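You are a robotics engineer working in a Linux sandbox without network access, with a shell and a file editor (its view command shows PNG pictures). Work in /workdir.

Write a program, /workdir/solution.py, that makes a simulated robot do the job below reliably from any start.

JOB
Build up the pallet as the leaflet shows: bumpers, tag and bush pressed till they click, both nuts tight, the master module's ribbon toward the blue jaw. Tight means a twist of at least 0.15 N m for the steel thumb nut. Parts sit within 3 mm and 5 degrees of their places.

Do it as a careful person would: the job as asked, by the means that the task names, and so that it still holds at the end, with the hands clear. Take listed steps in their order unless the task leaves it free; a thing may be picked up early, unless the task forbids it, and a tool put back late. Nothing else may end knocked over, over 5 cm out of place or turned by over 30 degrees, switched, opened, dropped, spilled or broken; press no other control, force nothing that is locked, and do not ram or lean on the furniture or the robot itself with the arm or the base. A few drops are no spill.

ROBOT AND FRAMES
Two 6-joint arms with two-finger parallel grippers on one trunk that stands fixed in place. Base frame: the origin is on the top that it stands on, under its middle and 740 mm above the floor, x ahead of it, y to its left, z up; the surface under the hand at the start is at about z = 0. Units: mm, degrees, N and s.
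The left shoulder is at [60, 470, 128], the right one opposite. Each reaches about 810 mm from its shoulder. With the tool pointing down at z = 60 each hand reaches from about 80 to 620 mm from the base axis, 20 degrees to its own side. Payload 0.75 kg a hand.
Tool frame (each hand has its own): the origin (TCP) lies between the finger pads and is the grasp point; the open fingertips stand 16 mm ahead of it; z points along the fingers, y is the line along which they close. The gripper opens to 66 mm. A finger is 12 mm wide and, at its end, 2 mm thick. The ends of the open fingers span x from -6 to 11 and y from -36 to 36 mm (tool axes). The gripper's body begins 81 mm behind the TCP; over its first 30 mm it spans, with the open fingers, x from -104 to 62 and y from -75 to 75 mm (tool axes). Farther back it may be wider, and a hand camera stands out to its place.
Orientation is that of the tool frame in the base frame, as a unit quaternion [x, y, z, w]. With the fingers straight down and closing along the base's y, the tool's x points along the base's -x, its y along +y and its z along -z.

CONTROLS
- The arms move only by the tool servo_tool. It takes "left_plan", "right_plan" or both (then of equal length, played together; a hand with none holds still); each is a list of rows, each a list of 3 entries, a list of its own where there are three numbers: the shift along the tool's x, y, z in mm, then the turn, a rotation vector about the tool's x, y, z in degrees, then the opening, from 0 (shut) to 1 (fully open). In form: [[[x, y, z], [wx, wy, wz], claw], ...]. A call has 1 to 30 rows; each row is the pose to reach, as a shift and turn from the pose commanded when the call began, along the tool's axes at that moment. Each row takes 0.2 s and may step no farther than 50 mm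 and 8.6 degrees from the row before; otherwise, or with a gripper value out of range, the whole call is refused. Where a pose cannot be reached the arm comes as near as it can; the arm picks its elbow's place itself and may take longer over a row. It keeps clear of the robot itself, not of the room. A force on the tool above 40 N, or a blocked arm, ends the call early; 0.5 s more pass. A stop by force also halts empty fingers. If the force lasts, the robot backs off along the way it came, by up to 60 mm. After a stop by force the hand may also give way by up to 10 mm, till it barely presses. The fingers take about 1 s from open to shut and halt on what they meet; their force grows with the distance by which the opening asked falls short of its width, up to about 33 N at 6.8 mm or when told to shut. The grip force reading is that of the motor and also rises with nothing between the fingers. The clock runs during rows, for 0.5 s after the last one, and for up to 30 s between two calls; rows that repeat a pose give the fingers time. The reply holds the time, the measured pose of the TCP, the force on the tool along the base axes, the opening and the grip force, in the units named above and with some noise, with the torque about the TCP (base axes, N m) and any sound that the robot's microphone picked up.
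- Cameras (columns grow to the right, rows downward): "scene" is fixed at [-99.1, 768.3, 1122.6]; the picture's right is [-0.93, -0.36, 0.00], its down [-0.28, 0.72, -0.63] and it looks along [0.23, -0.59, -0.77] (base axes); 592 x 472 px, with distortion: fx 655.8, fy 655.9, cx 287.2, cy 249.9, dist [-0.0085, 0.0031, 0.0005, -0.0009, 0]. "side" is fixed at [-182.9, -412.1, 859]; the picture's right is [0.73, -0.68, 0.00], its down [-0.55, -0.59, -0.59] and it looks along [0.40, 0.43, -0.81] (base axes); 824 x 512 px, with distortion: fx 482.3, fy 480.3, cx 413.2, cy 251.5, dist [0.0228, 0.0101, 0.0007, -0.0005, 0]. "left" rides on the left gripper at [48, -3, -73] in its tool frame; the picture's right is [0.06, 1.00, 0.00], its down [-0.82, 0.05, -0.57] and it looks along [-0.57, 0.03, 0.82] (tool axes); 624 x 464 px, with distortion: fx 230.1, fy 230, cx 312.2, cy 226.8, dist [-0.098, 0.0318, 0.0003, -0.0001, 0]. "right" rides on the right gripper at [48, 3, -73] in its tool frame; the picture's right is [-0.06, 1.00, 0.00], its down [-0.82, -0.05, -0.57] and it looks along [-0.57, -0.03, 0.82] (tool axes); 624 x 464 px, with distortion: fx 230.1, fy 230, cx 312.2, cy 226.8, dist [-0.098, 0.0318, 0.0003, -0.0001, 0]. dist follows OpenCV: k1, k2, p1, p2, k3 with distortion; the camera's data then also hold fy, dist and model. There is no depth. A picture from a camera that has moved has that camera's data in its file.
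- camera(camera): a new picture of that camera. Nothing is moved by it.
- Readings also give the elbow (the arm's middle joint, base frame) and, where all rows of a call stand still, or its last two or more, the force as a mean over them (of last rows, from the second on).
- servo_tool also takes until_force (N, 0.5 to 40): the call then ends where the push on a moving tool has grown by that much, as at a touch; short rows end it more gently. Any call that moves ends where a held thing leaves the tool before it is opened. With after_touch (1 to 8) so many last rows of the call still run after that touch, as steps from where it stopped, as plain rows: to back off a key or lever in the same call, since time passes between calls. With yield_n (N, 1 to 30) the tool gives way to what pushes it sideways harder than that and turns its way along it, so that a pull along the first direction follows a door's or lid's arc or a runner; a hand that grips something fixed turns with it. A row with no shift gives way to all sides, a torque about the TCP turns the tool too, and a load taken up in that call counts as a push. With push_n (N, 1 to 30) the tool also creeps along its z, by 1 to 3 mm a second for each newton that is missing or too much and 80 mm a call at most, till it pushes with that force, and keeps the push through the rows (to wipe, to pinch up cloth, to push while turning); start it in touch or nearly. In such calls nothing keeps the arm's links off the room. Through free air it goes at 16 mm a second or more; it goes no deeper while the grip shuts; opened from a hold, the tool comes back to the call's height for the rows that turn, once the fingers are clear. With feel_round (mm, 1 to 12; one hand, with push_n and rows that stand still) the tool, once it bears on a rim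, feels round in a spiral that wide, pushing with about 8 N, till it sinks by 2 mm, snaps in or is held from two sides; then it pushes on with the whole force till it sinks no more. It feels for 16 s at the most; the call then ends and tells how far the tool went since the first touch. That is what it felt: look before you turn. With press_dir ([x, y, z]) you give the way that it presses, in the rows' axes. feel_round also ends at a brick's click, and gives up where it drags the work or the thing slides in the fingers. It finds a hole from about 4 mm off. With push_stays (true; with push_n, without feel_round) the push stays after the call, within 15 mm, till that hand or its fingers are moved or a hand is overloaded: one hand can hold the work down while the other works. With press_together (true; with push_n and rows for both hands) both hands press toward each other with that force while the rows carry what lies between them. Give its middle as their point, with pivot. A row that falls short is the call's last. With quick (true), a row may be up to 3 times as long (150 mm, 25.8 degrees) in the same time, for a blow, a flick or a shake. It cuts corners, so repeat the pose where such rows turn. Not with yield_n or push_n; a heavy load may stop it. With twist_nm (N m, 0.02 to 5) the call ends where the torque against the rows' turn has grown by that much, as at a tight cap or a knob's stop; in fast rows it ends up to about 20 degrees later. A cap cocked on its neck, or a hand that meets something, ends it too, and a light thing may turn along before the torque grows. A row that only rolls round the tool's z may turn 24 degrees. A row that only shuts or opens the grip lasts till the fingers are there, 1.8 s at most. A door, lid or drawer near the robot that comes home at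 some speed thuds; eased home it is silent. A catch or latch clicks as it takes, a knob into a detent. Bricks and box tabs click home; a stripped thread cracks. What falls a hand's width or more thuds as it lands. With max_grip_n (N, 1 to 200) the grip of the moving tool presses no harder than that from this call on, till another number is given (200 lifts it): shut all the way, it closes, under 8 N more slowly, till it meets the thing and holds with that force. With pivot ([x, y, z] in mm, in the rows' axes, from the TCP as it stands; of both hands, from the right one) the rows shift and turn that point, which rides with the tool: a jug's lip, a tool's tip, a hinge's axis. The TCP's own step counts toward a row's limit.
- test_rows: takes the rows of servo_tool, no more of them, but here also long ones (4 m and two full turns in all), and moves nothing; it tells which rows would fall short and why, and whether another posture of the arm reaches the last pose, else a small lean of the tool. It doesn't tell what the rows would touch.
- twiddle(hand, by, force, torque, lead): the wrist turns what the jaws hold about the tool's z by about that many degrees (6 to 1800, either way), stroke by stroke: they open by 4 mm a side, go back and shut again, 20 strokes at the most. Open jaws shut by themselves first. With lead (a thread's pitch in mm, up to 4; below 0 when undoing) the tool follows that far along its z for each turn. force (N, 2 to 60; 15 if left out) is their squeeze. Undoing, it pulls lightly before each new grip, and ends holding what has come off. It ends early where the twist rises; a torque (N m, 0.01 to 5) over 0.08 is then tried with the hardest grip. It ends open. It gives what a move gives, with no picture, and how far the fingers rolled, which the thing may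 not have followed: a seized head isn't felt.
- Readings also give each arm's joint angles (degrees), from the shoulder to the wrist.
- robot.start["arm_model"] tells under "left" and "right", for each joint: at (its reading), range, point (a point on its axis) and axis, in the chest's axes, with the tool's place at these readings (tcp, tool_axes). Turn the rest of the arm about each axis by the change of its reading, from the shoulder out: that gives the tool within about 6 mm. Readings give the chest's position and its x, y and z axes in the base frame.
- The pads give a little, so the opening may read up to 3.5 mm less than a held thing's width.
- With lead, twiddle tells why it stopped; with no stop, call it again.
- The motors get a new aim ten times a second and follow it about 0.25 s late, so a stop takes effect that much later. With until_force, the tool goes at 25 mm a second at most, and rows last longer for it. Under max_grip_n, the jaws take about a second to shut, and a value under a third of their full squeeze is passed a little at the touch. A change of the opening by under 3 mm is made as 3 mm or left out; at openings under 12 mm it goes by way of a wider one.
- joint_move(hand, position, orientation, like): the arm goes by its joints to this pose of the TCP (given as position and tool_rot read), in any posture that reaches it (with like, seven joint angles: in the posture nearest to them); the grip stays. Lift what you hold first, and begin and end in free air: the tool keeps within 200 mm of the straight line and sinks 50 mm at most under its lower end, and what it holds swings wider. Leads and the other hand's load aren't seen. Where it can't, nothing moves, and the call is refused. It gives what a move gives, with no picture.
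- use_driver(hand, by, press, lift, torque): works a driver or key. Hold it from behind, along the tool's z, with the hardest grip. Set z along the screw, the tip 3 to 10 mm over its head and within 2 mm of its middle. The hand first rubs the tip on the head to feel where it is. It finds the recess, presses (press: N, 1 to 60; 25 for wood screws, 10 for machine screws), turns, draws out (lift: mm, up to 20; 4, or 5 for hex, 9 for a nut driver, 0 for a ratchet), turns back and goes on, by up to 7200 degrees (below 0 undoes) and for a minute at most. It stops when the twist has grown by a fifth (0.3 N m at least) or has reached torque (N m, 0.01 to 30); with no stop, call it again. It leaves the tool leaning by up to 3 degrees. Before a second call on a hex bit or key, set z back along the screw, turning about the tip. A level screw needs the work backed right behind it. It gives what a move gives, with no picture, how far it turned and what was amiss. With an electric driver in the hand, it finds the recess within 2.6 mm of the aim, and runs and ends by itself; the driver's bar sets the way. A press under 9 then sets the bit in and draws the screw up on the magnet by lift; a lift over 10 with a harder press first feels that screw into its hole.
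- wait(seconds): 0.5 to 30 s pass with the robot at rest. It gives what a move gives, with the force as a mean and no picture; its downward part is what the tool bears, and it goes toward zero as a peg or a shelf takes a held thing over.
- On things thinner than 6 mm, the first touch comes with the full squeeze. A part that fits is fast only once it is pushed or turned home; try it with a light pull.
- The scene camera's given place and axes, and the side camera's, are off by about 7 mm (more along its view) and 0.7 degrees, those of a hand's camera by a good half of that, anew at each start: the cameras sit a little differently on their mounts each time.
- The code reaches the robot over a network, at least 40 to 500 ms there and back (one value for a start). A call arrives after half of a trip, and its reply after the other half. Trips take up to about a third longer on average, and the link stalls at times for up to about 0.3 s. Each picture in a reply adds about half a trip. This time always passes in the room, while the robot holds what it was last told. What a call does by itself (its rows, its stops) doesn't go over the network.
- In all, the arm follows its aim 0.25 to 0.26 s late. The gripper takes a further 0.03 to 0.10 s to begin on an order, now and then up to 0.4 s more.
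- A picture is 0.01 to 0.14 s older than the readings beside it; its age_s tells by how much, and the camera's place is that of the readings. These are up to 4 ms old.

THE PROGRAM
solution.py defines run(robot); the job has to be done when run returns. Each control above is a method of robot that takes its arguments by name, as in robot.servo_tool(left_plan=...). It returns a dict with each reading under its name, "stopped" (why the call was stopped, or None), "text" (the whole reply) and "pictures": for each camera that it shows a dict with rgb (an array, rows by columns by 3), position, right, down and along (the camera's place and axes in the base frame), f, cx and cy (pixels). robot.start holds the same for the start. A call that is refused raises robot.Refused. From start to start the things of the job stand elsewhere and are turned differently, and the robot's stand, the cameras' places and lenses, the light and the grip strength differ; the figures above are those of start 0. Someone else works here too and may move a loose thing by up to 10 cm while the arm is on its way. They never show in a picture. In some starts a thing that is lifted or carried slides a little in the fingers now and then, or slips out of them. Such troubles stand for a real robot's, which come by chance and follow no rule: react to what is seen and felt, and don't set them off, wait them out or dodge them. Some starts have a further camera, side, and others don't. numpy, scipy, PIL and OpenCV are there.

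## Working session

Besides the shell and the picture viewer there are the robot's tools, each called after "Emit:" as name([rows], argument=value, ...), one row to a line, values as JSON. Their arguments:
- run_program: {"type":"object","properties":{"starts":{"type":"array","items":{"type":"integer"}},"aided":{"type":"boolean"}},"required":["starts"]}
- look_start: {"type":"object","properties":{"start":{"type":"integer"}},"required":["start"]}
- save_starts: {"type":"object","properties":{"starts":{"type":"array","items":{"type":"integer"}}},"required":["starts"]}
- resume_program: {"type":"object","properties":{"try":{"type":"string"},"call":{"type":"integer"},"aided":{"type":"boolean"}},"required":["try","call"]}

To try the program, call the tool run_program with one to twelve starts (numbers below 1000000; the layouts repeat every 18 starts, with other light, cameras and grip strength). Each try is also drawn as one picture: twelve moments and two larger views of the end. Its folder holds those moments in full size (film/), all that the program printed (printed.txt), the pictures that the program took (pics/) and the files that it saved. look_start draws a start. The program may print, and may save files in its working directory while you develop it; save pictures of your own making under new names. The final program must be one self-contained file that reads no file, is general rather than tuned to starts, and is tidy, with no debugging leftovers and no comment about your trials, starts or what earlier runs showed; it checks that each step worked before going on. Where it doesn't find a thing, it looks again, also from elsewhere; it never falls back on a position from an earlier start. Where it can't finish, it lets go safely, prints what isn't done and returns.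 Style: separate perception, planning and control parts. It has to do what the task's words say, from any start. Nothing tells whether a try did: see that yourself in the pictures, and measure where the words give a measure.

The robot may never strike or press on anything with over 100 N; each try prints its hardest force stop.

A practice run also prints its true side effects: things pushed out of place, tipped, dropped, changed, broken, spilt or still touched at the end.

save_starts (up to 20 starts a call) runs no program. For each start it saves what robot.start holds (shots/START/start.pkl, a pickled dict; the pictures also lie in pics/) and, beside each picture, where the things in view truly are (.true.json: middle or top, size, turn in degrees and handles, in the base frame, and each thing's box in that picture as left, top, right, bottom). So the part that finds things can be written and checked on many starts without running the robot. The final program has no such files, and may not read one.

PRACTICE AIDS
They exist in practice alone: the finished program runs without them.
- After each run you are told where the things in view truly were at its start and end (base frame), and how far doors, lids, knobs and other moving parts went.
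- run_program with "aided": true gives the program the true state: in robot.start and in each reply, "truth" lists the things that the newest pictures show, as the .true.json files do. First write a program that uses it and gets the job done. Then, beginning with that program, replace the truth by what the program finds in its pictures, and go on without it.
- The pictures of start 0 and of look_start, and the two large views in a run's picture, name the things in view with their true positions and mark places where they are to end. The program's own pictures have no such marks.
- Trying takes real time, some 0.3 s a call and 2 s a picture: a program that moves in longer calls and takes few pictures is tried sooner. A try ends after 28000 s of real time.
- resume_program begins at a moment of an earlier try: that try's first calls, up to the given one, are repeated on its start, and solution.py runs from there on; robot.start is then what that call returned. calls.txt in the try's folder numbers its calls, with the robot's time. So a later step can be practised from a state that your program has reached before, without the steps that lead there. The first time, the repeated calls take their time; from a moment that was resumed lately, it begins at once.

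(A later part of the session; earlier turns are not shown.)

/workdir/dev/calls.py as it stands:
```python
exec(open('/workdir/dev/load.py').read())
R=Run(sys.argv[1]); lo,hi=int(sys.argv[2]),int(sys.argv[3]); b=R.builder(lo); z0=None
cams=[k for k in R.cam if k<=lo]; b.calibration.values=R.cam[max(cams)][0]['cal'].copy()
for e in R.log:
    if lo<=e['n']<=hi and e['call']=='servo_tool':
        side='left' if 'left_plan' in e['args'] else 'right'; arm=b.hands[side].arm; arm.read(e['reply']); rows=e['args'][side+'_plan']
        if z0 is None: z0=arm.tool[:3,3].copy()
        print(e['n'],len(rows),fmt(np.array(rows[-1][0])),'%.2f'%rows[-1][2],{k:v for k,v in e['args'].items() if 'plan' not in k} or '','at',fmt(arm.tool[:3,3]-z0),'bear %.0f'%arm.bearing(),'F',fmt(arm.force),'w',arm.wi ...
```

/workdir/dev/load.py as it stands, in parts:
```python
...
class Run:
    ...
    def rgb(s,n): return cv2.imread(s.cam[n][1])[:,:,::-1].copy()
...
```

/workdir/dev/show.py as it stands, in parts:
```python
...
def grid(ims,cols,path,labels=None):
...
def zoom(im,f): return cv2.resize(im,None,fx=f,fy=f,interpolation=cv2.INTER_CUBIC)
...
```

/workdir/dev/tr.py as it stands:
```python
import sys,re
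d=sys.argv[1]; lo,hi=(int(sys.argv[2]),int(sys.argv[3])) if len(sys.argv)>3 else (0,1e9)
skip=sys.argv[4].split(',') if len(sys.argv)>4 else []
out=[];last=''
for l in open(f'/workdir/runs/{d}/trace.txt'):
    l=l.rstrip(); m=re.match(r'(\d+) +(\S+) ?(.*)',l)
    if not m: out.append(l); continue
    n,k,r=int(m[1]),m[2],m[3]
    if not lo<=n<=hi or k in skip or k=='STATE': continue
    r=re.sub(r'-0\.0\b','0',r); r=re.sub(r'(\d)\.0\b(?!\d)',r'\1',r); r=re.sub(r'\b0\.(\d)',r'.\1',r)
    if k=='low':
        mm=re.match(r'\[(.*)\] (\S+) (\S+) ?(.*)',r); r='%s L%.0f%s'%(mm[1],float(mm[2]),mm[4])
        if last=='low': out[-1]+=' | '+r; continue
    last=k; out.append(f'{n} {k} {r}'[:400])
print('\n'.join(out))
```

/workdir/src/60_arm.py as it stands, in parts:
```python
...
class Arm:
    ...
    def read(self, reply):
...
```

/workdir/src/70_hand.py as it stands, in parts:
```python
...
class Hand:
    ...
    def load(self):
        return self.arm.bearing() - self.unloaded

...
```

Emit:
run_program(starts=[11,12,13,14,15,16,17,24], aided=true)

```text
start 11: the program ran to its end; ended at 1306 s after 824 calls; force stops 0; side effects: none; picture: runs/024_start11/film.png
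truly, at the start (base frame, mm): switch target middle [259.0, -93.0, 10.0], turned 17.0 degrees; spacer pillar middle [328.0, 468.0, 14.0], turned -95.0 degrees; spacer pillar middle [307.0, -251.0, 14.0], turned -73.0 degrees; nest plate middle [385.0, 393.0, 13.0], turned -95.0 degrees; nest insert middle [328.0, -88.0, 11.0], turned -73.0 degrees; jaw block middle [348.0, -155.0, 15.0], turned -73.0 degrees; master module middle [368.0, -219.0, 18.0], turned 107.0 degrees; lens sleeve middle [317.0, 338.0, 16.0], turned -95.0 degrees; corner bumper middle [263.0, 473.0, 11.0], turned -95.0 degrees; corner bumper middle [245.0, -270.0, 11.0], turned -73.0 degrees; corner bumper middle [258.0, 415.0, 11.0], turned -95.0 degrees; corner bumper middle [228.0, -214.0, 11.0], turned -73.0 degrees; steel thumb nut middle [323.0, 408.0, 12.0], turned -95.0 degrees; steel thumb nut middle [290.0, -193.0, 12.0], turned -73.0 degrees; data tag middle [253.0, 354.0, 11.0], turned -95.0 degrees; sleeve bush middle [210.0, -155.0, 11.0], turned -73.0 degrees
truly, at the end (base frame, mm): switch target middle [211.0, 85.0, 20.0], turned 90.0 degrees; spacer pillar middle [269.0, 168.0, 24.0], turned -96.0 degrees; spacer pillar middle [269.0, 53.0, 24.0], turned -74.0 degrees; nest plate middle [269.0, 110.0, 42.0], turned -90.0 degrees; nest insert middle [268.0, 122.0, 49.0], turned 90.0 degrees; jaw block middle [269.0, 91.0, 52.0], turned -90.0 degrees; master module middle [268.0, 121.0, 66.0], turned -90.0 degrees; lens sleeve middle [327.0, 110.0, 29.0], turned -96.0 degrees; corner bumper middle [203.0, 177.0, 21.0], turned -95.0 degrees; corner bumper middle [203.0, 45.0, 21.0], turned -44.0 degrees; corner bumper middle [335.0, 44.0, 21.0], turned -94.0 degrees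; corner bumper middle [335.0, 176.0, 21.0], turned -44.0 degrees; steel thumb nut middle [269.0, 168.0, 49.0], turned -120.0 degrees; steel thumb nut middle [269.0, 52.0, 49.0], turned -101.0 degrees; data tag middle [211.0, 137.0, 21.0], turned -127.0 degrees; sleeve bush middle [327.0, 110.0, 21.0], turned 15.0 degrees
The pallet is built up.

start 12: the program ran to its end; ended at 1132 s after 717 calls; force stops 0; side effects: none; picture: runs/024_start12/film.png
truly, at the start (base frame, mm): switch target middle [312.0, -215.0, 10.0], turned -28.0 degrees; spacer pillar middle [243.0, 369.0, 14.0], turned -85.0 degrees; spacer pillar middle [235.0, -361.0, 14.0], turned -118.0 degrees; nest plate middle [312.0, 305.0, 13.0], turned -85.0 degrees; nest insert middle [364.0, -259.0, 11.0], turned -118.0 degrees; jaw block middle [332.0, -321.0, 15.0], turned -118.0 degrees; master module middle [301.0, -381.0, 18.0], turned 62.0 degrees; lens sleeve middle [254.0, 240.0, 16.0], turned -85.0 degrees; corner bumper middle [179.0, 364.0, 11.0], turned -85.0 degrees; corner bumper middle [178.0, -331.0, 11.0], turned -118.0 degrees; corner bumper middle [183.0, 306.0, 11.0], turned -85.0 degrees; corner bumper middle [205.0, -280.0, 11.0], turned -118.0 degrees; steel thumb nut middle [248.0, 309.0, 12.0], turned -85.0 degrees; steel thumb nut middle [263.0, -308.0, 12.0], turned -118.0 degrees; data tag middle [189.0, 244.0, 11.0], turned -85.0 degrees; sleeve bush middle [233.0, -225.0, 11.0], turned -118.0 degrees
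truly, at the end (base frame, mm): switch target middle [213.0, -25.0, 20.0], turned -90.0 degrees; spacer pillar middle [270.0, 60.0, 24.0], turned -85.0 degrees; spacer pillar middle [271.0, -56.0, 24.0], turned -117.0 degrees; nest plate middle [271.0, 2.0, 42.0], turned -90.0 degrees; nest insert middle [271.0, 14.0, 49.0], turned -90.0 degrees; jaw block middle [271.0, -17.0, 52.0], turned -90.0 degrees; master module middle [271.0, 15.0, 66.0], turned -90.0 degrees; lens sleeve middle [328.0, 1.0, 29.0], turned -83.0 degrees; corner bumper middle [336.0, 68.0, 21.0], turned -10.0 degrees; corner bumper middle [336.0, -64.0, 21.0], turned 168.0 degrees; corner bumper middle [204.0, 67.0, 21.0], turned -101.0 degrees; corner bumper middle [204.0, -65.0, 21.0], turned -102.0 degrees; steel thumb nut middle [270.0, 59.0, 49.0], turned -110.0 degrees; steel thumb nut middle [270.0, -57.0, 49.0], turned -134.0 degrees; data tag middle [212.0, 27.0, 21.0], turned -85.0 degrees; sleeve bush middle [328.0, 2.0, 21.0], turned -118.0 degrees
Trying again: the steel thumb nut slipped out of the fingers
The pallet is built up.

start 13: the program ran to its end; ended at 1092 s after 766 calls; force stops 0; side effects: none; picture: runs/024_start13/film.png
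truly, at the start (base frame, mm): switch target middle [154.0, -146.0, 10.0], turned 0.0 degrees; spacer pillar middle [240.0, 345.0, 14.0], turned -77.0 degrees; spacer pillar middle [154.0, -311.0, 14.0], turned -90.0 degrees; nest plate middle [317.0, 291.0, 13.0], turned -77.0 degrees; nest insert middle [221.0, -160.0, 11.0], turned -90.0 degrees; jaw block middle [221.0, -230.0, 15.0], turned -90.0 degrees; master module middle [221.0, -297.0, 18.0], turned 90.0 degrees; lens sleeve middle [269.0, 219.0, 16.0], turned -77.0 degrees; corner bumper middle [177.0, 331.0, 11.0], turned -77.0 degrees; corner bumper middle [89.0, -311.0, 11.0], turned -90.0 degrees; corner bumper middle [189.0, 275.0, 11.0], turned -77.0 degrees; corner bumper middle [89.0, -253.0, 11.0], turned -90.0 degrees; steel thumb nut middle [253.0, 287.0, 12.0], turned -77.0 degrees; steel thumb nut middle [154.0, -251.0, 12.0], turned -90.0 degrees; data tag middle [203.0, 214.0, 11.0], turned -77.0 degrees; sleeve bush middle [89.0, -191.0, 11.0], turned -90.0 degrees
truly, at the end (base frame, mm): switch target middle [167.0, -27.0, 20.0], turned -90.0 degrees; spacer pillar middle [225.0, 57.0, 24.0], turned -78.0 degrees; spacer pillar middle [225.0, -58.0, 24.0], turned -180.0 degrees; nest plate middle [226.0, -1.0, 42.0], turned -90.0 degrees; nest insert middle [226.0, 12.0, 49.0], turned -90.0 degrees; jaw block middle [226.0, -20.0, 52.0], turned -90.0 degrees; master module middle [226.0, 12.0, 66.0], turned -90.0 degrees; lens sleeve middle [283.0, 0.0, 29.0], turned -76.0 degrees; corner bumper middle [160.0, -67.0, 21.0], turned -122.0 degrees; corner bumper middle [291.0, 66.0, 21.0], turned -120.0 degrees; corner bumper middle [159.0, 65.0, 21.0], turned -107.0 degrees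; corner bumper middle [292.0, -66.0, 21.0], turned -90.0 degrees; steel thumb nut middle [225.0, 57.0, 49.0], turned -105.0 degrees; steel thumb nut middle [225.0, -59.0, 49.0], turned -115.0 degrees; data tag middle [167.0, 25.0, 21.0], turned -93.0 degrees; sleeve bush middle [283.0, 0.0, 21.0], turned -91.0 degrees
The pallet is built up.

start 14: the program ran to its end; ended at 950 s after 703 calls; force stops 0; side effects: none; picture: runs/024_start14/film.png
truly, at the start (base frame, mm): switch target middle [255.0, -123.0, 10.0], turned -31.0 degrees; spacer pillar middle [277.0, 466.0, 14.0], turned -97.0 degrees; spacer pillar middle [171.0, -265.0, 14.0], turned -121.0 degrees; nest plate middle [330.0, 389.0, 13.0], turned -97.0 degrees; nest insert middle [305.0, -170.0, 11.0], turned -121.0 degrees; jaw block middle [269.0, -230.0, 15.0], turned -121.0 degrees; master module middle [235.0, -288.0, 18.0], turned 59.0 degrees; lens sleeve middle [260.0, 337.0, 16.0], turned -97.0 degrees; corner bumper middle [212.0, 474.0, 11.0], turned -97.0 degrees; corner bumper middle [115.0, -232.0, 11.0], turned -121.0 degrees; corner bumper middle [205.0, 417.0, 11.0], turned -97.0 degrees; corner bumper middle [145.0, -182.0, 11.0], turned -121.0 degrees; steel thumb nut middle [269.0, 406.0, 12.0], turned -97.0 degrees; steel thumb nut middle [202.0, -213.0, 12.0], turned -121.0 degrees; data tag middle [197.0, 355.0, 11.0], turned -97.0 degrees; sleeve bush middle [176.0, -129.0, 11.0], turned -121.0 degrees
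truly, at the end (base frame, mm): switch target middle [216.0, 78.0, 20.0], turned -88.0 degrees; spacer pillar middle [271.0, 163.0, 24.0], turned -97.0 degrees; spacer pillar middle [275.0, 48.0, 24.0], turned -119.0 degrees; nest plate middle [273.0, 105.0, 42.0], turned -88.0 degrees; nest insert middle [305.0, -170.0, 11.0], turned -121.0 degrees; jaw block middle [269.0, -230.0, 15.0], turned -121.0 degrees; master module middle [235.0, -288.0, 18.0], turned 59.0 degrees; lens sleeve middle [260.0, 337.0, 16.0], turned -97.0 degrees; corner bumper middle [337.0, 174.0, 21.0], turned -64.0 degrees; corner bumper middle [205.0, 170.0, 21.0], turned -28.0 degrees; corner bumper middle [341.0, 42.0, 21.0], turned -125.0 degrees; corner bumper middle [209.0, 38.0, 21.0], turned -103.0 degrees; steel thumb nut middle [271.0, 164.0, 49.0], turned -118.0 degrees; steel thumb nut middle [280.0, 54.0, 53.0], turned -149.0 degrees; data tag middle [214.0, 130.0, 21.0], turned 144.0 degrees; sleeve bush middle [331.0, 107.0, 21.0], turned -44.0 degrees
Trying again: the sleeve bush at (0, 58) doesn't sit in its place
Trying again: the sleeve bush at (0, 58) doesn't click
Trying again: the steel thumb nut at (58, 0) doesn't sit in its place
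Giving up: no steel thumb nut is to be seen
Not done: steel thumb nut at (58, 0), nest insert at (-11.75, 0), jaw block at (19.25, 0), master module at (-11.75, 0), lens sleeve at (0, 58)

start 15: the program ran to its end; ended at 1277 s after 876 calls; force stops 0; side effects: none; picture: runs/024_start15/film.png
truly, at the start (base frame, mm): switch target middle [249.0, -308.0, 10.0], turned 19.0 degrees; spacer pillar middle [197.0, 246.0, 14.0], turned -69.0 degrees; spacer pillar middle [301.0, -465.0, 14.0], turned -71.0 degrees; nest plate middle [281.0, 203.0, 13.0], turned -69.0 degrees; nest insert middle [317.0, -301.0, 11.0], turned -71.0 degrees; jaw block middle [339.0, -368.0, 15.0], turned -71.0 degrees; master module middle [361.0, -431.0, 18.0], turned 109.0 degrees; lens sleeve middle [244.0, 125.0, 16.0], turned -69.0 degrees; corner bumper middle [136.0, 223.0, 11.0], turned -69.0 degrees; corner bumper middle [240.0, -485.0, 11.0], turned -71.0 degrees; corner bumper middle [157.0, 169.0, 11.0], turned -69.0 degrees; corner bumper middle [221.0, -430.0, 11.0], turned -71.0 degrees; steel thumb nut middle [219.0, 190.0, 12.0], turned -69.0 degrees; steel thumb nut middle [282.0, -408.0, 12.0], turned -71.0 degrees; data tag middle [179.0, 111.0, 11.0], turned -69.0 degrees; sleeve bush middle [201.0, -372.0, 11.0], turned -71.0 degrees
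truly, at the end (base frame, mm): switch target middle [214.0, -128.0, 20.0], turned -90.0 degrees; spacer pillar middle [273.0, -45.0, 24.0], turned -47.0 degrees; spacer pillar middle [272.0, -160.0, 24.0], turned -72.0 degrees; nest plate middle [273.0, -102.0, 42.0], turned -90.0 degrees; nest insert middle [273.0, -90.0, 49.0], turned -90.0 degrees; jaw block middle [274.0, -122.0, 52.0], turned -90.0 degrees; master module middle [273.0, -90.0, 66.0], turned -90.0 degrees; lens sleeve middle [331.0, -103.0, 29.0], turned -164.0 degrees; corner bumper middle [206.0, -168.0, 21.0], turned -84.0 degrees; corner bumper middle [338.0, -169.0, 21.0], turned -87.0 degrees; corner bumper middle [339.0, -37.0, 21.0], turned -83.0 degrees; corner bumper middle [207.0, -36.0, 21.0], turned 33.0 degrees; steel thumb nut middle [273.0, -45.0, 49.0], turned -90.0 degrees; steel thumb nut middle [272.0, -161.0, 49.0], turned -97.0 degrees; data tag middle [215.0, -76.0, 21.0], turned -70.0 degrees; sleeve bush middle [331.0, -103.0, 21.0], turned -87.0 degrees
The pallet is built up.

start 16: the program ran to its end; ended at 1111 s after 745 calls; force stops 0; side effects: none; picture: runs/024_start16/film.png
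truly, at the start (base frame, mm): switch target middle [286.0, -202.0, 10.0], turned -2.0 degrees; spacer pillar middle [216.0, 290.0, 14.0], turned -115.0 degrees; spacer pillar middle [281.0, -367.0, 14.0], turned -92.0 degrees; nest plate middle [244.0, 200.0, 13.0], turned -115.0 degrees; nest insert middle [352.0, -218.0, 11.0], turned -92.0 degrees; jaw block middle [351.0, -288.0, 15.0], turned -92.0 degrees; master module middle [349.0, -355.0, 18.0], turned 88.0 degrees; lens sleeve middle [161.0, 172.0, 16.0], turned -115.0 degrees; corner bumper middle [157.0, 317.0, 11.0], turned -115.0 degrees; corner bumper middle [216.0, -365.0, 11.0], turned -92.0 degrees; corner bumper middle [132.0, 265.0, 11.0], turned -115.0 degrees; corner bumper middle [218.0, -307.0, 11.0], turned -92.0 degrees; steel thumb nut middle [191.0, 236.0, 12.0], turned -115.0 degrees; steel thumb nut middle [283.0, -307.0, 12.0], turned -92.0 degrees; data tag middle [106.0, 208.0, 11.0], turned -115.0 degrees; sleeve bush middle [220.0, -245.0, 11.0], turned -92.0 degrees
truly, at the end (base frame, mm): switch target middle [166.0, -80.0, 20.0], turned -90.0 degrees; spacer pillar middle [224.0, -113.0, 24.0], turned 0.0 degrees; nest plate middle [224.0, -55.0, 42.0], turned -90.0 degrees; nest insert middle [224.0, -43.0, 49.0], turned -90.0 degrees; jaw block middle [224.0, -74.0, 52.0], turned -90.0 degrees; master module middle [224.0, -43.0, 66.0], turned -90.0 degrees; lens sleeve middle [282.0, -55.0, 29.0], turned -113.0 degrees; corner bumper middle [291.0, 11.0, 21.0], turned -41.0 degrees; corner bumper middle [290.0, -121.0, 21.0], turned -122.0 degrees; corner bumper middle [159.0, 12.0, 21.0], turned -146.0 degrees; corner bumper middle [158.0, -120.0, 21.0], turned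 -62.0 degrees; steel thumb nut middle [224.0, -113.0, 49.0], turned -4.0 degrees; steel thumb nut middle [225.0, 3.0, 49.0], turned -129.0 degrees; data tag middle [166.0, -28.0, 21.0], turned -116.0 degrees; sleeve bush middle [282.0, -55.0, 21.0], turned -108.0 degrees; grey kit tray middle [289.0, -282.0, 4.0], turned -92.0 degrees
Trying again: the sleeve bush isn't where it was seen
Trying again: the nest plate slipped out of the fingers
The pallet is built up.

start 17: the program ran to its end; ended at 1114 s after 778 calls; force stops 0; side effects: none; picture: runs/024_start17/film.png
truly, at the start (base frame, mm): switch target middle [152.0, -156.0, 10.0], turned 20.0 degrees; spacer pillar middle [324.0, 420.0, 14.0], turned -118.0 degrees; spacer pillar middle [208.0, -311.0, 14.0], turned -70.0 degrees; nest plate middle [346.0, 328.0, 13.0], turned -118.0 degrees; nest insert middle [220.0, -148.0, 11.0], turned -70.0 degrees; jaw block middle [244.0, -213.0, 15.0], turned -70.0 degrees; master module middle [267.0, -276.0, 18.0], turned 110.0 degrees; lens sleeve middle [262.0, 305.0, 16.0], turned -118.0 degrees; corner bumper middle [267.0, 451.0, 11.0], turned -118.0 degrees; corner bumper middle [147.0, -334.0, 11.0], turned -70.0 degrees; corner bumper middle [239.0, 400.0, 11.0], turned -118.0 degrees; corner bumper middle [128.0, -279.0, 11.0], turned -70.0 degrees; steel thumb nut middle [296.0, 367.0, 12.0], turned -118.0 degrees; steel thumb nut middle [188.0, -255.0, 12.0], turned -70.0 degrees; data tag middle [210.0, 345.0, 11.0], turned -118.0 degrees; sleeve bush middle [106.0, -221.0, 11.0], turned -70.0 degrees
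truly, at the end (base frame, mm): switch target middle [211.0, 30.0, 20.0], turned 89.0 degrees; spacer pillar middle [269.0, 113.0, 24.0], turned -119.0 degrees; spacer pillar middle [269.0, -2.0, 24.0], turned -73.0 degrees; nest plate middle [269.0, 55.0, 42.0], turned -90.0 degrees; nest insert middle [269.0, 67.0, 49.0], turned -90.0 degrees; jaw block middle [269.0, 36.0, 52.0], turned -90.0 degrees; master module middle [270.0, 67.0, 66.0], turned -90.0 degrees; lens sleeve middle [327.0, 55.0, 29.0], turned -119.0 degrees; corner bumper middle [202.0, -10.0, 21.0], turned -120.0 degrees; corner bumper middle [334.0, -11.0, 21.0], turned -160.0 degrees; corner bumper middle [335.0, 121.0, 21.0], turned -119.0 degrees; corner bumper middle [203.0, 122.0, 21.0], turned -131.0 degrees; steel thumb nut middle [269.0, 113.0, 49.0], turned -140.0 degrees; steel thumb nut middle [268.0, -3.0, 49.0], turned -109.0 degrees; data tag middle [211.0, 82.0, 21.0], turned 151.0 degrees; sleeve bush middle [327.0, 55.0, 21.0], turned -71.0 degrees
The pallet is built up.

start 24: the program ran to its end; ended at 1382 s after 911 calls; force stops 0; side effects: none; picture: runs/024_start24/film.png
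truly, at the start (base frame, mm): switch target middle [244.0, -126.0, 10.0], turned 25.0 degrees; spacer pillar middle [267.0, 459.0, 14.0], turned -90.0 degrees; spacer pillar middle [313.0, -276.0, 14.0], turned -65.0 degrees; nest plate middle [331.0, 390.0, 13.0], turned -90.0 degrees; nest insert middle [311.0, -112.0, 11.0], turned -65.0 degrees; jaw block middle [340.0, -176.0, 15.0], turned -65.0 degrees; master module middle [368.0, -237.0, 18.0], turned 115.0 degrees; lens sleeve middle [268.0, 329.0, 16.0], turned -90.0 degrees; corner bumper middle [202.0, 459.0, 11.0], turned -90.0 degrees; corner bumper middle [254.0, -303.0, 11.0], turned -65.0 degrees; corner bumper middle [203.0, 401.0, 11.0], turned -90.0 degrees; corner bumper middle [230.0, -251.0, 11.0], turned -65.0 degrees; steel thumb nut middle [268.0, 399.0, 12.0], turned -90.0 degrees; steel thumb nut middle [288.0, -222.0, 12.0], turned -65.0 degrees; data tag middle [203.0, 339.0, 11.0], turned -90.0 degrees; sleeve bush middle [204.0, -194.0, 11.0], turned -65.0 degrees
truly, at the end (base frame, mm): switch target middle [214.0, 75.0, 20.0], turned 90.0 degrees; spacer pillar middle [272.0, 159.0, 24.0], turned -91.0 degrees; spacer pillar middle [272.0, 42.0, 24.0], turned -63.0 degrees; nest plate middle [272.0, 100.0, 42.0], turned -90.0 degrees; nest insert middle [273.0, 112.0, 49.0], turned -90.0 degrees; jaw block middle [272.0, 81.0, 52.0], turned -90.0 degrees; master module middle [273.0, 111.0, 66.0], turned -90.0 degrees; lens sleeve middle [330.0, 100.0, 29.0], turned -91.0 degrees; corner bumper middle [338.0, 166.0, 21.0], turned -30.0 degrees; corner bumper middle [206.0, 35.0, 21.0], turned -95.0 degrees; corner bumper middle [338.0, 34.0, 21.0], turned -89.0 degrees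; corner bumper middle [206.0, 166.0, 21.0], turned -37.0 degrees; steel thumb nut middle [272.0, 158.0, 49.0], turned -114.0 degrees; steel thumb nut middle [272.0, 42.0, 49.0], turned -119.0 degrees; data tag middle [214.0, 127.0, 21.0], turned -120.0 degrees; sleeve bush middle [330.0, 100.0, 21.0], turned 20.0 degrees
Trying again: the corner bumper isn't where it was seen
Trying again: the master module at (-11.75, 0) doesn't go in
The pallet is built up.
```

```bash
cd /workdir; for s in 15 16; do grep -h "=====.*nut\|stroke\|twists" runs/024_start$s/trace.txt | cut -c1-100; done; n=$(grep "PRINT.*plate slipped" runs/024_start16/trace.txt | cut -d' ' -f1); python3 dev/tr.py 024_start16 $((n-30)) $((n+12)) centre | cut -c1-300
```

```text
532 ===== right steel thumb nut at (58, 0) [279.1 -406.2 -1.7] 10.24
555 ===== right finish steel thumb nut at (58, 0)
562 stroke False 323.27 0.00 24.60 4.90 [-0.4 -0.3 -1.3]
568 stroke False 324.31 0.00 24.90 4.00 [-0.2 0.5 2.6]
574 stroke False 324.19 0.00 24.60 3.10 [-0.4 -0.5 -1.3]
583 stroke False 323.63 0.00 24.20 2.20 [-0.8 -0.9 1.0]
589 stroke False 323.36 0.00 24.20 1.30 [0.0 0.6 0.2]
596 stroke False 323.46 0.00 24.60 0.40 [-1.3 -2.7 0.2]
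602 stroke True 211.12 0.00 24.90 -0.18 [-0.2 0.1 -0.2]
621 twists [11.0 26.0 20.0 17.0 18.0 4.0 16.0 17.0 26.0 27.0 34.0]
621 stroke True 31.60 0.31 24.20 -0.27 [0.2 0.3 2.6]
625 ===== left steel thumb nut at (-58, 0) [219.4 189.7 5.2] 20.69
651 ===== right finish steel thumb nut at (-58, 0)
661 stroke False 324.27 0.00 24.20 4.90 [-0.0 0.1 -0.1]
667 stroke False 323.07 0.00 24.20 4.00 [-0.8 -0.5 1.3]
676 stroke False 323.60 0.00 24.20 3.10 [-0.0 1.2 -1.6]
684 stroke False 323.54 0.00 24.90 2.20 [-1.1 -0.0 1.1]
690 stroke False 323.55 0.00 24.90 1.31 [-0.1 0.3 -1.8]
700 stroke False 323.23 0.00 24.20 0.41 [-0.8 2.8 3.5]
707 stroke True 169.35 0.00 24.20 -0.06 [-0.8 -0.6 -0.7]
726 twists [15.0 18.0 21.0 25.0 19.0 21.0 0.0 10.0 15.0 26.0 31.0]
726 stroke True 31.71 0.29 24.20 -0.15 [0.7 -0.1 2.3]
415 ===== right steel thumb nut at (-58, 0) [279.6 -305.5 -0.3] 12.35
439 ===== right finish steel thumb nut at (-58, 0)
449 stroke False 318.89 0.00 24.60 4.91 [0.3 -0.2 2.8]
456 stroke False 318.98 0.00 25.00 4.03 [-0.4 0.1 2.5]
463 stroke False 319.33 0.00 24.00 3.14 [0.1 1.5 -1.4]
470 stroke False 319.27 0.00 25.00 2.25 [-0.6 -0.6 1.1]
476 stroke False 319.21 0.00 24.00 1.37 [-0.3 -0.3 -1.7]
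482 stroke False 318.98 0.00 24.60 0.48 [-0.9 -1.0 2.8]
492 stroke True 203.01 0.00 24.30 -0.08 [-0.6 -0.2 5.3]
508 twists [12.0 23.0 22.0 20.0 28.0 29.0 33.0]
508 stroke True 19.38 0.31 24.30 -0.14 [1.3 0.4 3.2]
536 ===== right steel thumb nut at (58, 0) [350.6 -0.9 -0.6] 34.24
564 ===== right finish steel thumb nut at (58, 0)
574 stroke False 318.81 0.00 24.30 4.91 [-0.0 1.3 3.7]
581 stroke False 319.41 0.00 25.00 4.03 [-1.3 -2.5 0.3]
590 stroke False 319.60 0.00 24.30 3.14 [-0.3 -0.2 -0.4]
596 stroke False 318.99 0.00 24.30 2.25 [-0.8 -0.8 1.0]
606 stroke False 319.05 0.00 25.00 1.37 [-0.3 -0.6 -2.4]
616 stroke False 319.01 0.00 24.30 0.48 [0.8 -0.0 0.3]
625 stroke True 238.98 0.00 24.30 -0.18 [-1.2 0.3 -0.7]
634 twists [22.0 24.0 25.0 35.0]
634 stroke True 9.97 0.30 24.30 -0.21 [-0.6 0.0 -0.6]
334 low -.1 -.5 5.9 .1 L1 | .4 .3 4.1 0 L-0 | .7 .3 1.5 .1 L1 | -.2 -.4 -1 0 L-0 | -.2 -.4 36.3 0 L-0 | -.2 0 33.1 0 L0 | -.3 .3 30 -.1 L-0 | 0 .8 27.2 -.1 L1 | -.3 .2 24.3 -.1 L1 | -.2 .1 23.4 .2 L1 | -.1 .2 20 .2 L0 | 0 .2 17.5 .1 L0 | -.2 .4 14.9 -.2 L0 | 0 .3 13.1 -.2 L2 | 0 .2 10.9 -.2 L0 | -.1
350 seated pillar [-.1 .3 .8]
354 at seat ((.84 62 [-.8 -.2 2 .1 -.6 0]) (.86 65 [-1.1 -.2 3.1 .1 -.9 0]))
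354 TRUTH [2.1 -1.8] (14.00 34.00) 0 .00
354 ===== left nest plate at (0, 0) [242.6 199.3 4] 12.56
358 again nest plate .72 233 [-3 -4.4 -2.3 0 .2 -.6]
360 again nest plate .59 275 [.3 -.5 .5 .2 0 0]
361 low -1.2 -.3 1.8 .1 L0 | .5 .1 -.1 0 L1
363 closed 53.40 [.5 .2 .6 -.1 -.2 -.1]
364 REPLY servo_tool {'stopped': 'stopped in row 5 (left hand): the held thing left the tool; the commanded pose is now the measured one'}
364 PRINT Trying again: the nest plate slipped out of the fingers
366 found 
368 found 
370 found 
372 found 
374 found (( plate .68))
374 ===== left nest plate at (0, 0) [241 207.9 -2.6] 22.36
376 again nest plate .72 258 [2.7 0 4 .9 0 -.3]
```

```bash
cd /workdir; n=$(grep "PRINT.*nut slipped" runs/024_start12/trace.txt | cut -d' ' -f1); python3 dev/tr.py 024_start12 $((n-14)) $((n+10)) centre | cut -c1-300; echo; n=$(grep "PRINT.*nut at.*sit" runs/024_start14/trace.txt | cut -d' ' -f1); python3 dev/tr.py 024_start14 $((n-75)) $((n+2)) centre,again | cut -c1-330;  echo; n=$(grep "PRINT.*bush at.*sit" runs/024_start14/trace.txt | cut -d' ' -f1); python3 dev/tr.py 024_start14 $((n-22)) $((n+75)) centre | cut -c1-330
```

```text
383 at seat ((.95 232 [-.4 .3 .1 .1 0 0]) (.95 232 [-.4 .3 .1 .1 0 0]))
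383 TRUTH [1.4 -.4] (34.00 51.00) 0 -90.00
383 ===== right steel thumb nut at (58, 0) [263.3 -307.3 -.1] 10.71
386 again steel thumb nut .74 86 [-.3 -1.2 .4 -.2 .3 0]
388 again steel thumb nut .64 119 [-.3 -.2 .4 0 .2 0]
389 low -.1 0 2.3 .1 L0 | 0 .2 -.1 -.2 L0
391 closed 24.80 [.1 -.1 .3 -.1 -.1 .2]
392 REPLY servo_tool {'stopped': 'stopped in row 5 (right hand): the held thing left the tool; the commanded pose is now the measured one'}
392 PRINT Trying again: the steel thumb nut slipped out of the fingers
392 ===== left steel thumb nut at (-58, 0) [243.2 309.2 5.8] 13.70
395 again steel thumb nut .58 80 [.5 3.5 -7.5 -.5 .5 0]
397 again steel thumb nut .55 117 [0 -.7 1.8 -.7 -1.3 0]
398 low .5 -1.4 2.6 -.1 L0 | -.5 .6 .4 .1 L-2 | -.4 .6 -1.7 .1 L-0
401 closed 24.80 [-.8 .3 2.2 -.1 0 -.2]

567 stroke False 317.69 .00 24.80 3.15 [-.1 -.1 1.3]
573 stroke False 317.34 .00 24.50 2.27 [.2 -.5 -.4]
579 stroke False 318.15 .00 24.80 1.39 [-2.1 1 .8]
589 stroke False 317.22 .00 24.10 .51 [-.3 .3 -1]
595 REPLY servo_tool {'stopped': 'stopped in row 20 (left hand): the torque grew by the amount asked; the commanded pose is now the measured one'}
595 stroke True 221.20 .00 24.80 -.11 [.2 -.3 2.2]
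603 twists [28 22 34]
603 stroke True 7.26 .31 24.80 -.13 [.1 .3 -2.5]
607 at seat ((.54 106 [.3 -.5 -.6 -3.3 -.9 0]) (.53 107 [.7 -.3 -.2 -2.5 -2.4 0]))
607 TRUTH [-4.1 .7] (42.00 57.00) 0 -118.00
607 ===== right steel thumb nut at (58, 0) [205.5 -215.6 -.1] 18.25
613 low 1.2 .4 1.3 .2 L0 | -.5 .5 -1 .3 L-0
615 closed 24.50 [.4 -.8 1.4 .1 0 -.3]
618 held (.50 .47) 125 [.3 -.4 1.9 -.8 .5 0]
621 still .46 .50
621 low -.6 1 11.6 .1 L-0 | 1.6 .2 11 0 L0 | -.8 .2 8.1 -.1 L2 | 0 .3 6.9 -.2 L1 | .5 1.1 7.2 -.2 L1 | -.2 -.8 1.4 -.2 L0 | -.2 -1.2 1.5 .3 L1 | -.2 -1.1 1.9 .3 L4 | -.2 -.4 2 0 L3 | -.1 -.5 1.4 0 L7 | -.1 -.5 1.4 0 L8 | -.1 -.5 1.5 -.2 L4 | -.1 -.5 1.9 -.2 L5 | .1 -.3 2.1 .1 L5 | .1 -.3 2.2 .2 L6
635 seated mb nut [.1 -.3 -.5]
640 at seat ((.17 92 [-3.1 .2 3 1 -3.3 0]) (.46 82 [-7.8 7.7 .9 -5 -11.3 0]))
640 TRUTH [1.1 7.9] (36.00 69.00) 45 -149.00
640 PRINT Trying again: the steel thumb nut at (58, 0) doesn't sit in its place
642 found 

305 still .69 .83
305 low -.1 .8 5.7 -.3 L0 | .1 .9 3.1 -.3 L3 | .1 .9 3 -.3 L9 | .1 .8 2.9 .3 L12 | .2 .8 2.9 .3 L8 | .2 .8 8.8 .3 L8 | .2 .8 8.8 .3 L11 | .3 .8 8.8 -.1 L15 | .3 .7 8.8 -.2 L17 | .4 .8 8.8 -.2 L20 | .4 .8 8.8 -.2 L20 | .4 .6 8.9 -.2 L18 | .4 .6 8.9 .1 L18 | .8 -1.9 8.7 .5 L5 | 1 -3.5 8.6 .5 L19 | 1.1 -3.6 8.7 .1 L14 | 1.1 -3.6 8.
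320 seated e bush [1.2 -3.6 2.6]
325 pallet left .83 160 3.25
325 at seat ((.66 57 [.8 1 .3 .5 -4.9 0]) (.87 59 [2.8 .8 1.5 1.2 -13 0]))
325 TRUTH [-3.4 .4] (13.00 34.00) 14 -108.00
325 PRINT Trying again: the sleeve bush at (0, 58) doesn't sit in its place
325 ===== left sleeve bush at (0, 58) [337.1 98.8 15.5] 14.45
327 again sleeve bush .81 47 [.7 -.9 .9 -.4 -.7 0]
329 again sleeve bush .81 67 [-.3 .4 .4 -.7 .2 0]
330 low -.7 -.2 1.1 -.1 L0 | -.5 0 -1.2 .3 L1
332 closed 20.90 [.2 .3 2 .1 .2 -.2]
336 held (.78 .54) 83 [1.8 0 1.4 -.8 -10.9 -.1]
339 still .52 .78
339 held (.70 .71) 85 [.2 -.2 3.2 -.7 -7.1 -.1]
339 low -2.4 -.2 9.7 0 L-0 | -1.3 .6 7.5 0 L1 | -1.1 1.1 4.5 0 L2 | -.5 -.3 3.9 0 L5 | -.6 -.3 3.8 -.1 L6 | -.4 -.3 3.9 -.2 L8 | -.5 -.3 3.9 -.2 L8
350 still .57 .70
350 low -1.3 -.8 5.8 .2 L0 | -.7 .1 3.6 .3 L1 | -.7 .1 3.3 0 L6 | -.7 .1 3.3 -.2 L8 | -.7 0 3.3 -.1 L9
359 still .55 .70
359 low -.1 -.4 5.4 -.3 L0 | -.1 -.4 4.6 0 L8 | -.2 -.4 4.6 0 L8 | -.2 -.4 4.6 0 L6
367 still .57 .70
367 low .1 .4 4.6 .1 L0 | .2 .3 3.5 .1 L4 | .2 .3 3.4 .1 L5 | .2 .2 3.4 .1 L9 | .2 .2 3.4 -.1 L9 | .2 .2 3.4 -.1 L7
378 still .58 .70
378 low -.3 2 5.4 .2 L0 | -.2 1.8 5.3 .1 L1 | -.2 1.1 5.3 .2 L2 | -1.1 -.9 3.4 .1 L-1 | -.7 -1.3 3.4 -.1 L5 | -.6 -1.3 3.3 -.2 L7 | -.6 -1.3 3.3 -.2 L7 | -.6 -1.4 3.4 -.1 L7
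390 still .51 .70
390 held (.75 .77) 82 [1.5 -.1 2.1 -.4 -10.5 0]
390 low 1.4 -.2 7.6 .2 L-0 | 0 -.1 3.6 0 L2 | .2 .4 3.1 -.1 L6 | .4 1 2.1 -.1 L6 | .4 1 2.1 -.1 L8 | .4 1 8 -.1 L8 | .5 1 8 -.1 L14 | .5 1 7.9 0 L19 | .5 .9 7.9 0 L18
397 seated e bush [.5 .9 1.9]
```

```bash
cd /workdir; python3 dev/calls.py 024_start14 629 639; python3 dev/tr.py 024_start14 270 305 centre | cut -c1-330; cat > /tmp/v7.py <<'E'
exec(open('/workdir/dev/load.py').read())
R=Run('024_start14'); ims=[];lab=[]
ns=[n for n,l in R.lines if 270<n<306 and (' held' in l or ' still' in l)]
for n in sorted(set(ns))[:4]+[325,618,621,640]:
    y=120 if n not in(325,640) else 50
    ims.append(zoom(R.rgb(n)[y:y+150,237:387].copy(),2.4)); lab.append(n)
grid(ims,4,'/tmp/a.png',lab)
E
python3 /tmp/v7.py
```

```text
629 1 [0.9 0.5 1.7] 0.00  at [0.0 0.0 0.0] bear -1 F [-1.9 -2.1 -1.7] w 24.5  
630 1 [0.3 0.3 1.8] 0.00  at [0.1 -0.1 -0.6] bear 3 F [2.6 4.8 4.1] w 24.5  
631 1 [0.4 0.2 -0.1] 0.00  at [0.1 -0.1 -0.6] bear 3 F [2.8 5.4 4.5] w 24.5  
632 1 [0.5 0.2 -0.2] 0.00  at [0.1 -0.1 -0.5] bear -1 F [-5.5 -10.8 -3.9] w 24.5  
633 1 [0.3 0.2 1.7] 0.00  at [0.1 -0.1 -0.1] bear 1 F [-7.4 -15.6 -3.5] w 24.5  
634 1 [-0.0 0.1 0.8] 0.00  at [0.3 0.0 0.1] bear 0 F [-6.8 -15.2 -4.1] w 24.5  
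635 1 [0.0 -0.1 1.2] 0.00  at [0.3 0.1 0.2] bear 2 F [-5.6 -13.2 -1.8] w 24.5  
636 3 [0.0 0.0 0.0] 0.00 {'twist_nm': 0.1} at [1.1 3.0 3.7] bear 1 F [-2.7 -6.1 -1.0] w 24.5  
637 1 [0.0 -0.0 -1.0] 0.00  at [1.4 3.4 3.7] bear -0 F [-1.3 -3.0 -1.1] w 24.5  
638 1 [0.0 0.0 0.0] 0.56  at [1.7 4.2 5.7] bear 0 F [-1.3 -0.2 0.3] w 37.4  
639 5 [1.6 0.0 -28.8] 0.56  at [1.8 3.6 38.8] bear 2 F [-5.5 -15.3 -2.7] w 37.4  
270 held (.83 .82) 83 [1.7 .1 3.6 .2 -1.3 0]
273 still .75 .83
273 low .5 .1 8 .1 L0 | 0 -.4 6.4 .1 L1 | .2 -.8 3.3 .1 L1 | .1 -.7 2.9 .1 L10 | .1 -.6 2.9 -.2 L7 | .1 -.6 2.9 -.2 L9
284 still .77 .83
284 low -.5 .7 7.6 -.2 L0 | -.3 .5 4.7 -.2 L-0 | -.2 .4 3.1 .1 L3 | -.2 .3 3.1 .2 L9 | -.1 .3 3.1 .2 L9 | 0 .1 3.1 0 L7
296 still .65 .83
296 low -1.2 1.5 4.6 .3 L0 | -1.6 1.8 2.9 .1 L-1 | -1.1 1.1 3 -.1 L7 | -1.1 1 3 -.2 L10 | -1.1 .9 3.1 -.3 L11
305 still .69 .83
305 low -.1 .8 5.7 -.3 L0
```

View /tmp/a.png

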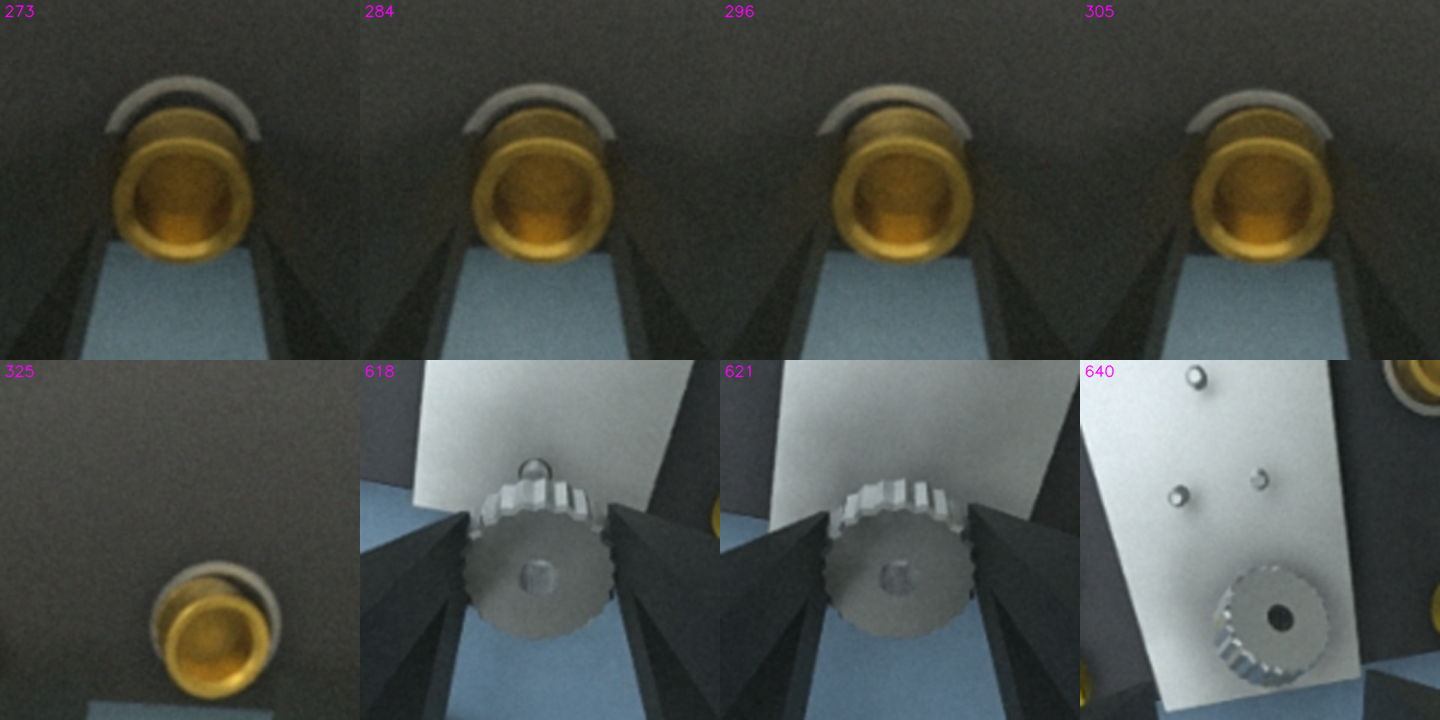

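```bash
cd /workdir; ls; wc -l src/*; ls runs | tail -30
```

```text
dev
pics
runs
shots
solution.py
src
start0
  261 src/10_geometry.py
   47 src/20_models.py
  154 src/25_parts.py
  181 src/30_edges.py
  105 src/40_calibration.py
  194 src/45_views.py
  193 src/47_workplace.py
  170 src/50_planning.py
  193 src/60_arm.py
  282 src/70_hand.py
  233 src/80_builder.py
 2013 total
015_start106
015_start110
015_start111
015_start114
015_start117
016_start0
016_start1
017_start1
018_start1
019_start0
019_start1
019_start2
019_start3
020_start3
021_start2
022_start10
022_start4
022_start6
022_start7
022_start8
022_start9
023_start6
024_start11
024_start12
024_start13
024_start14
024_start15
024_start16
024_start17
024_start24
```

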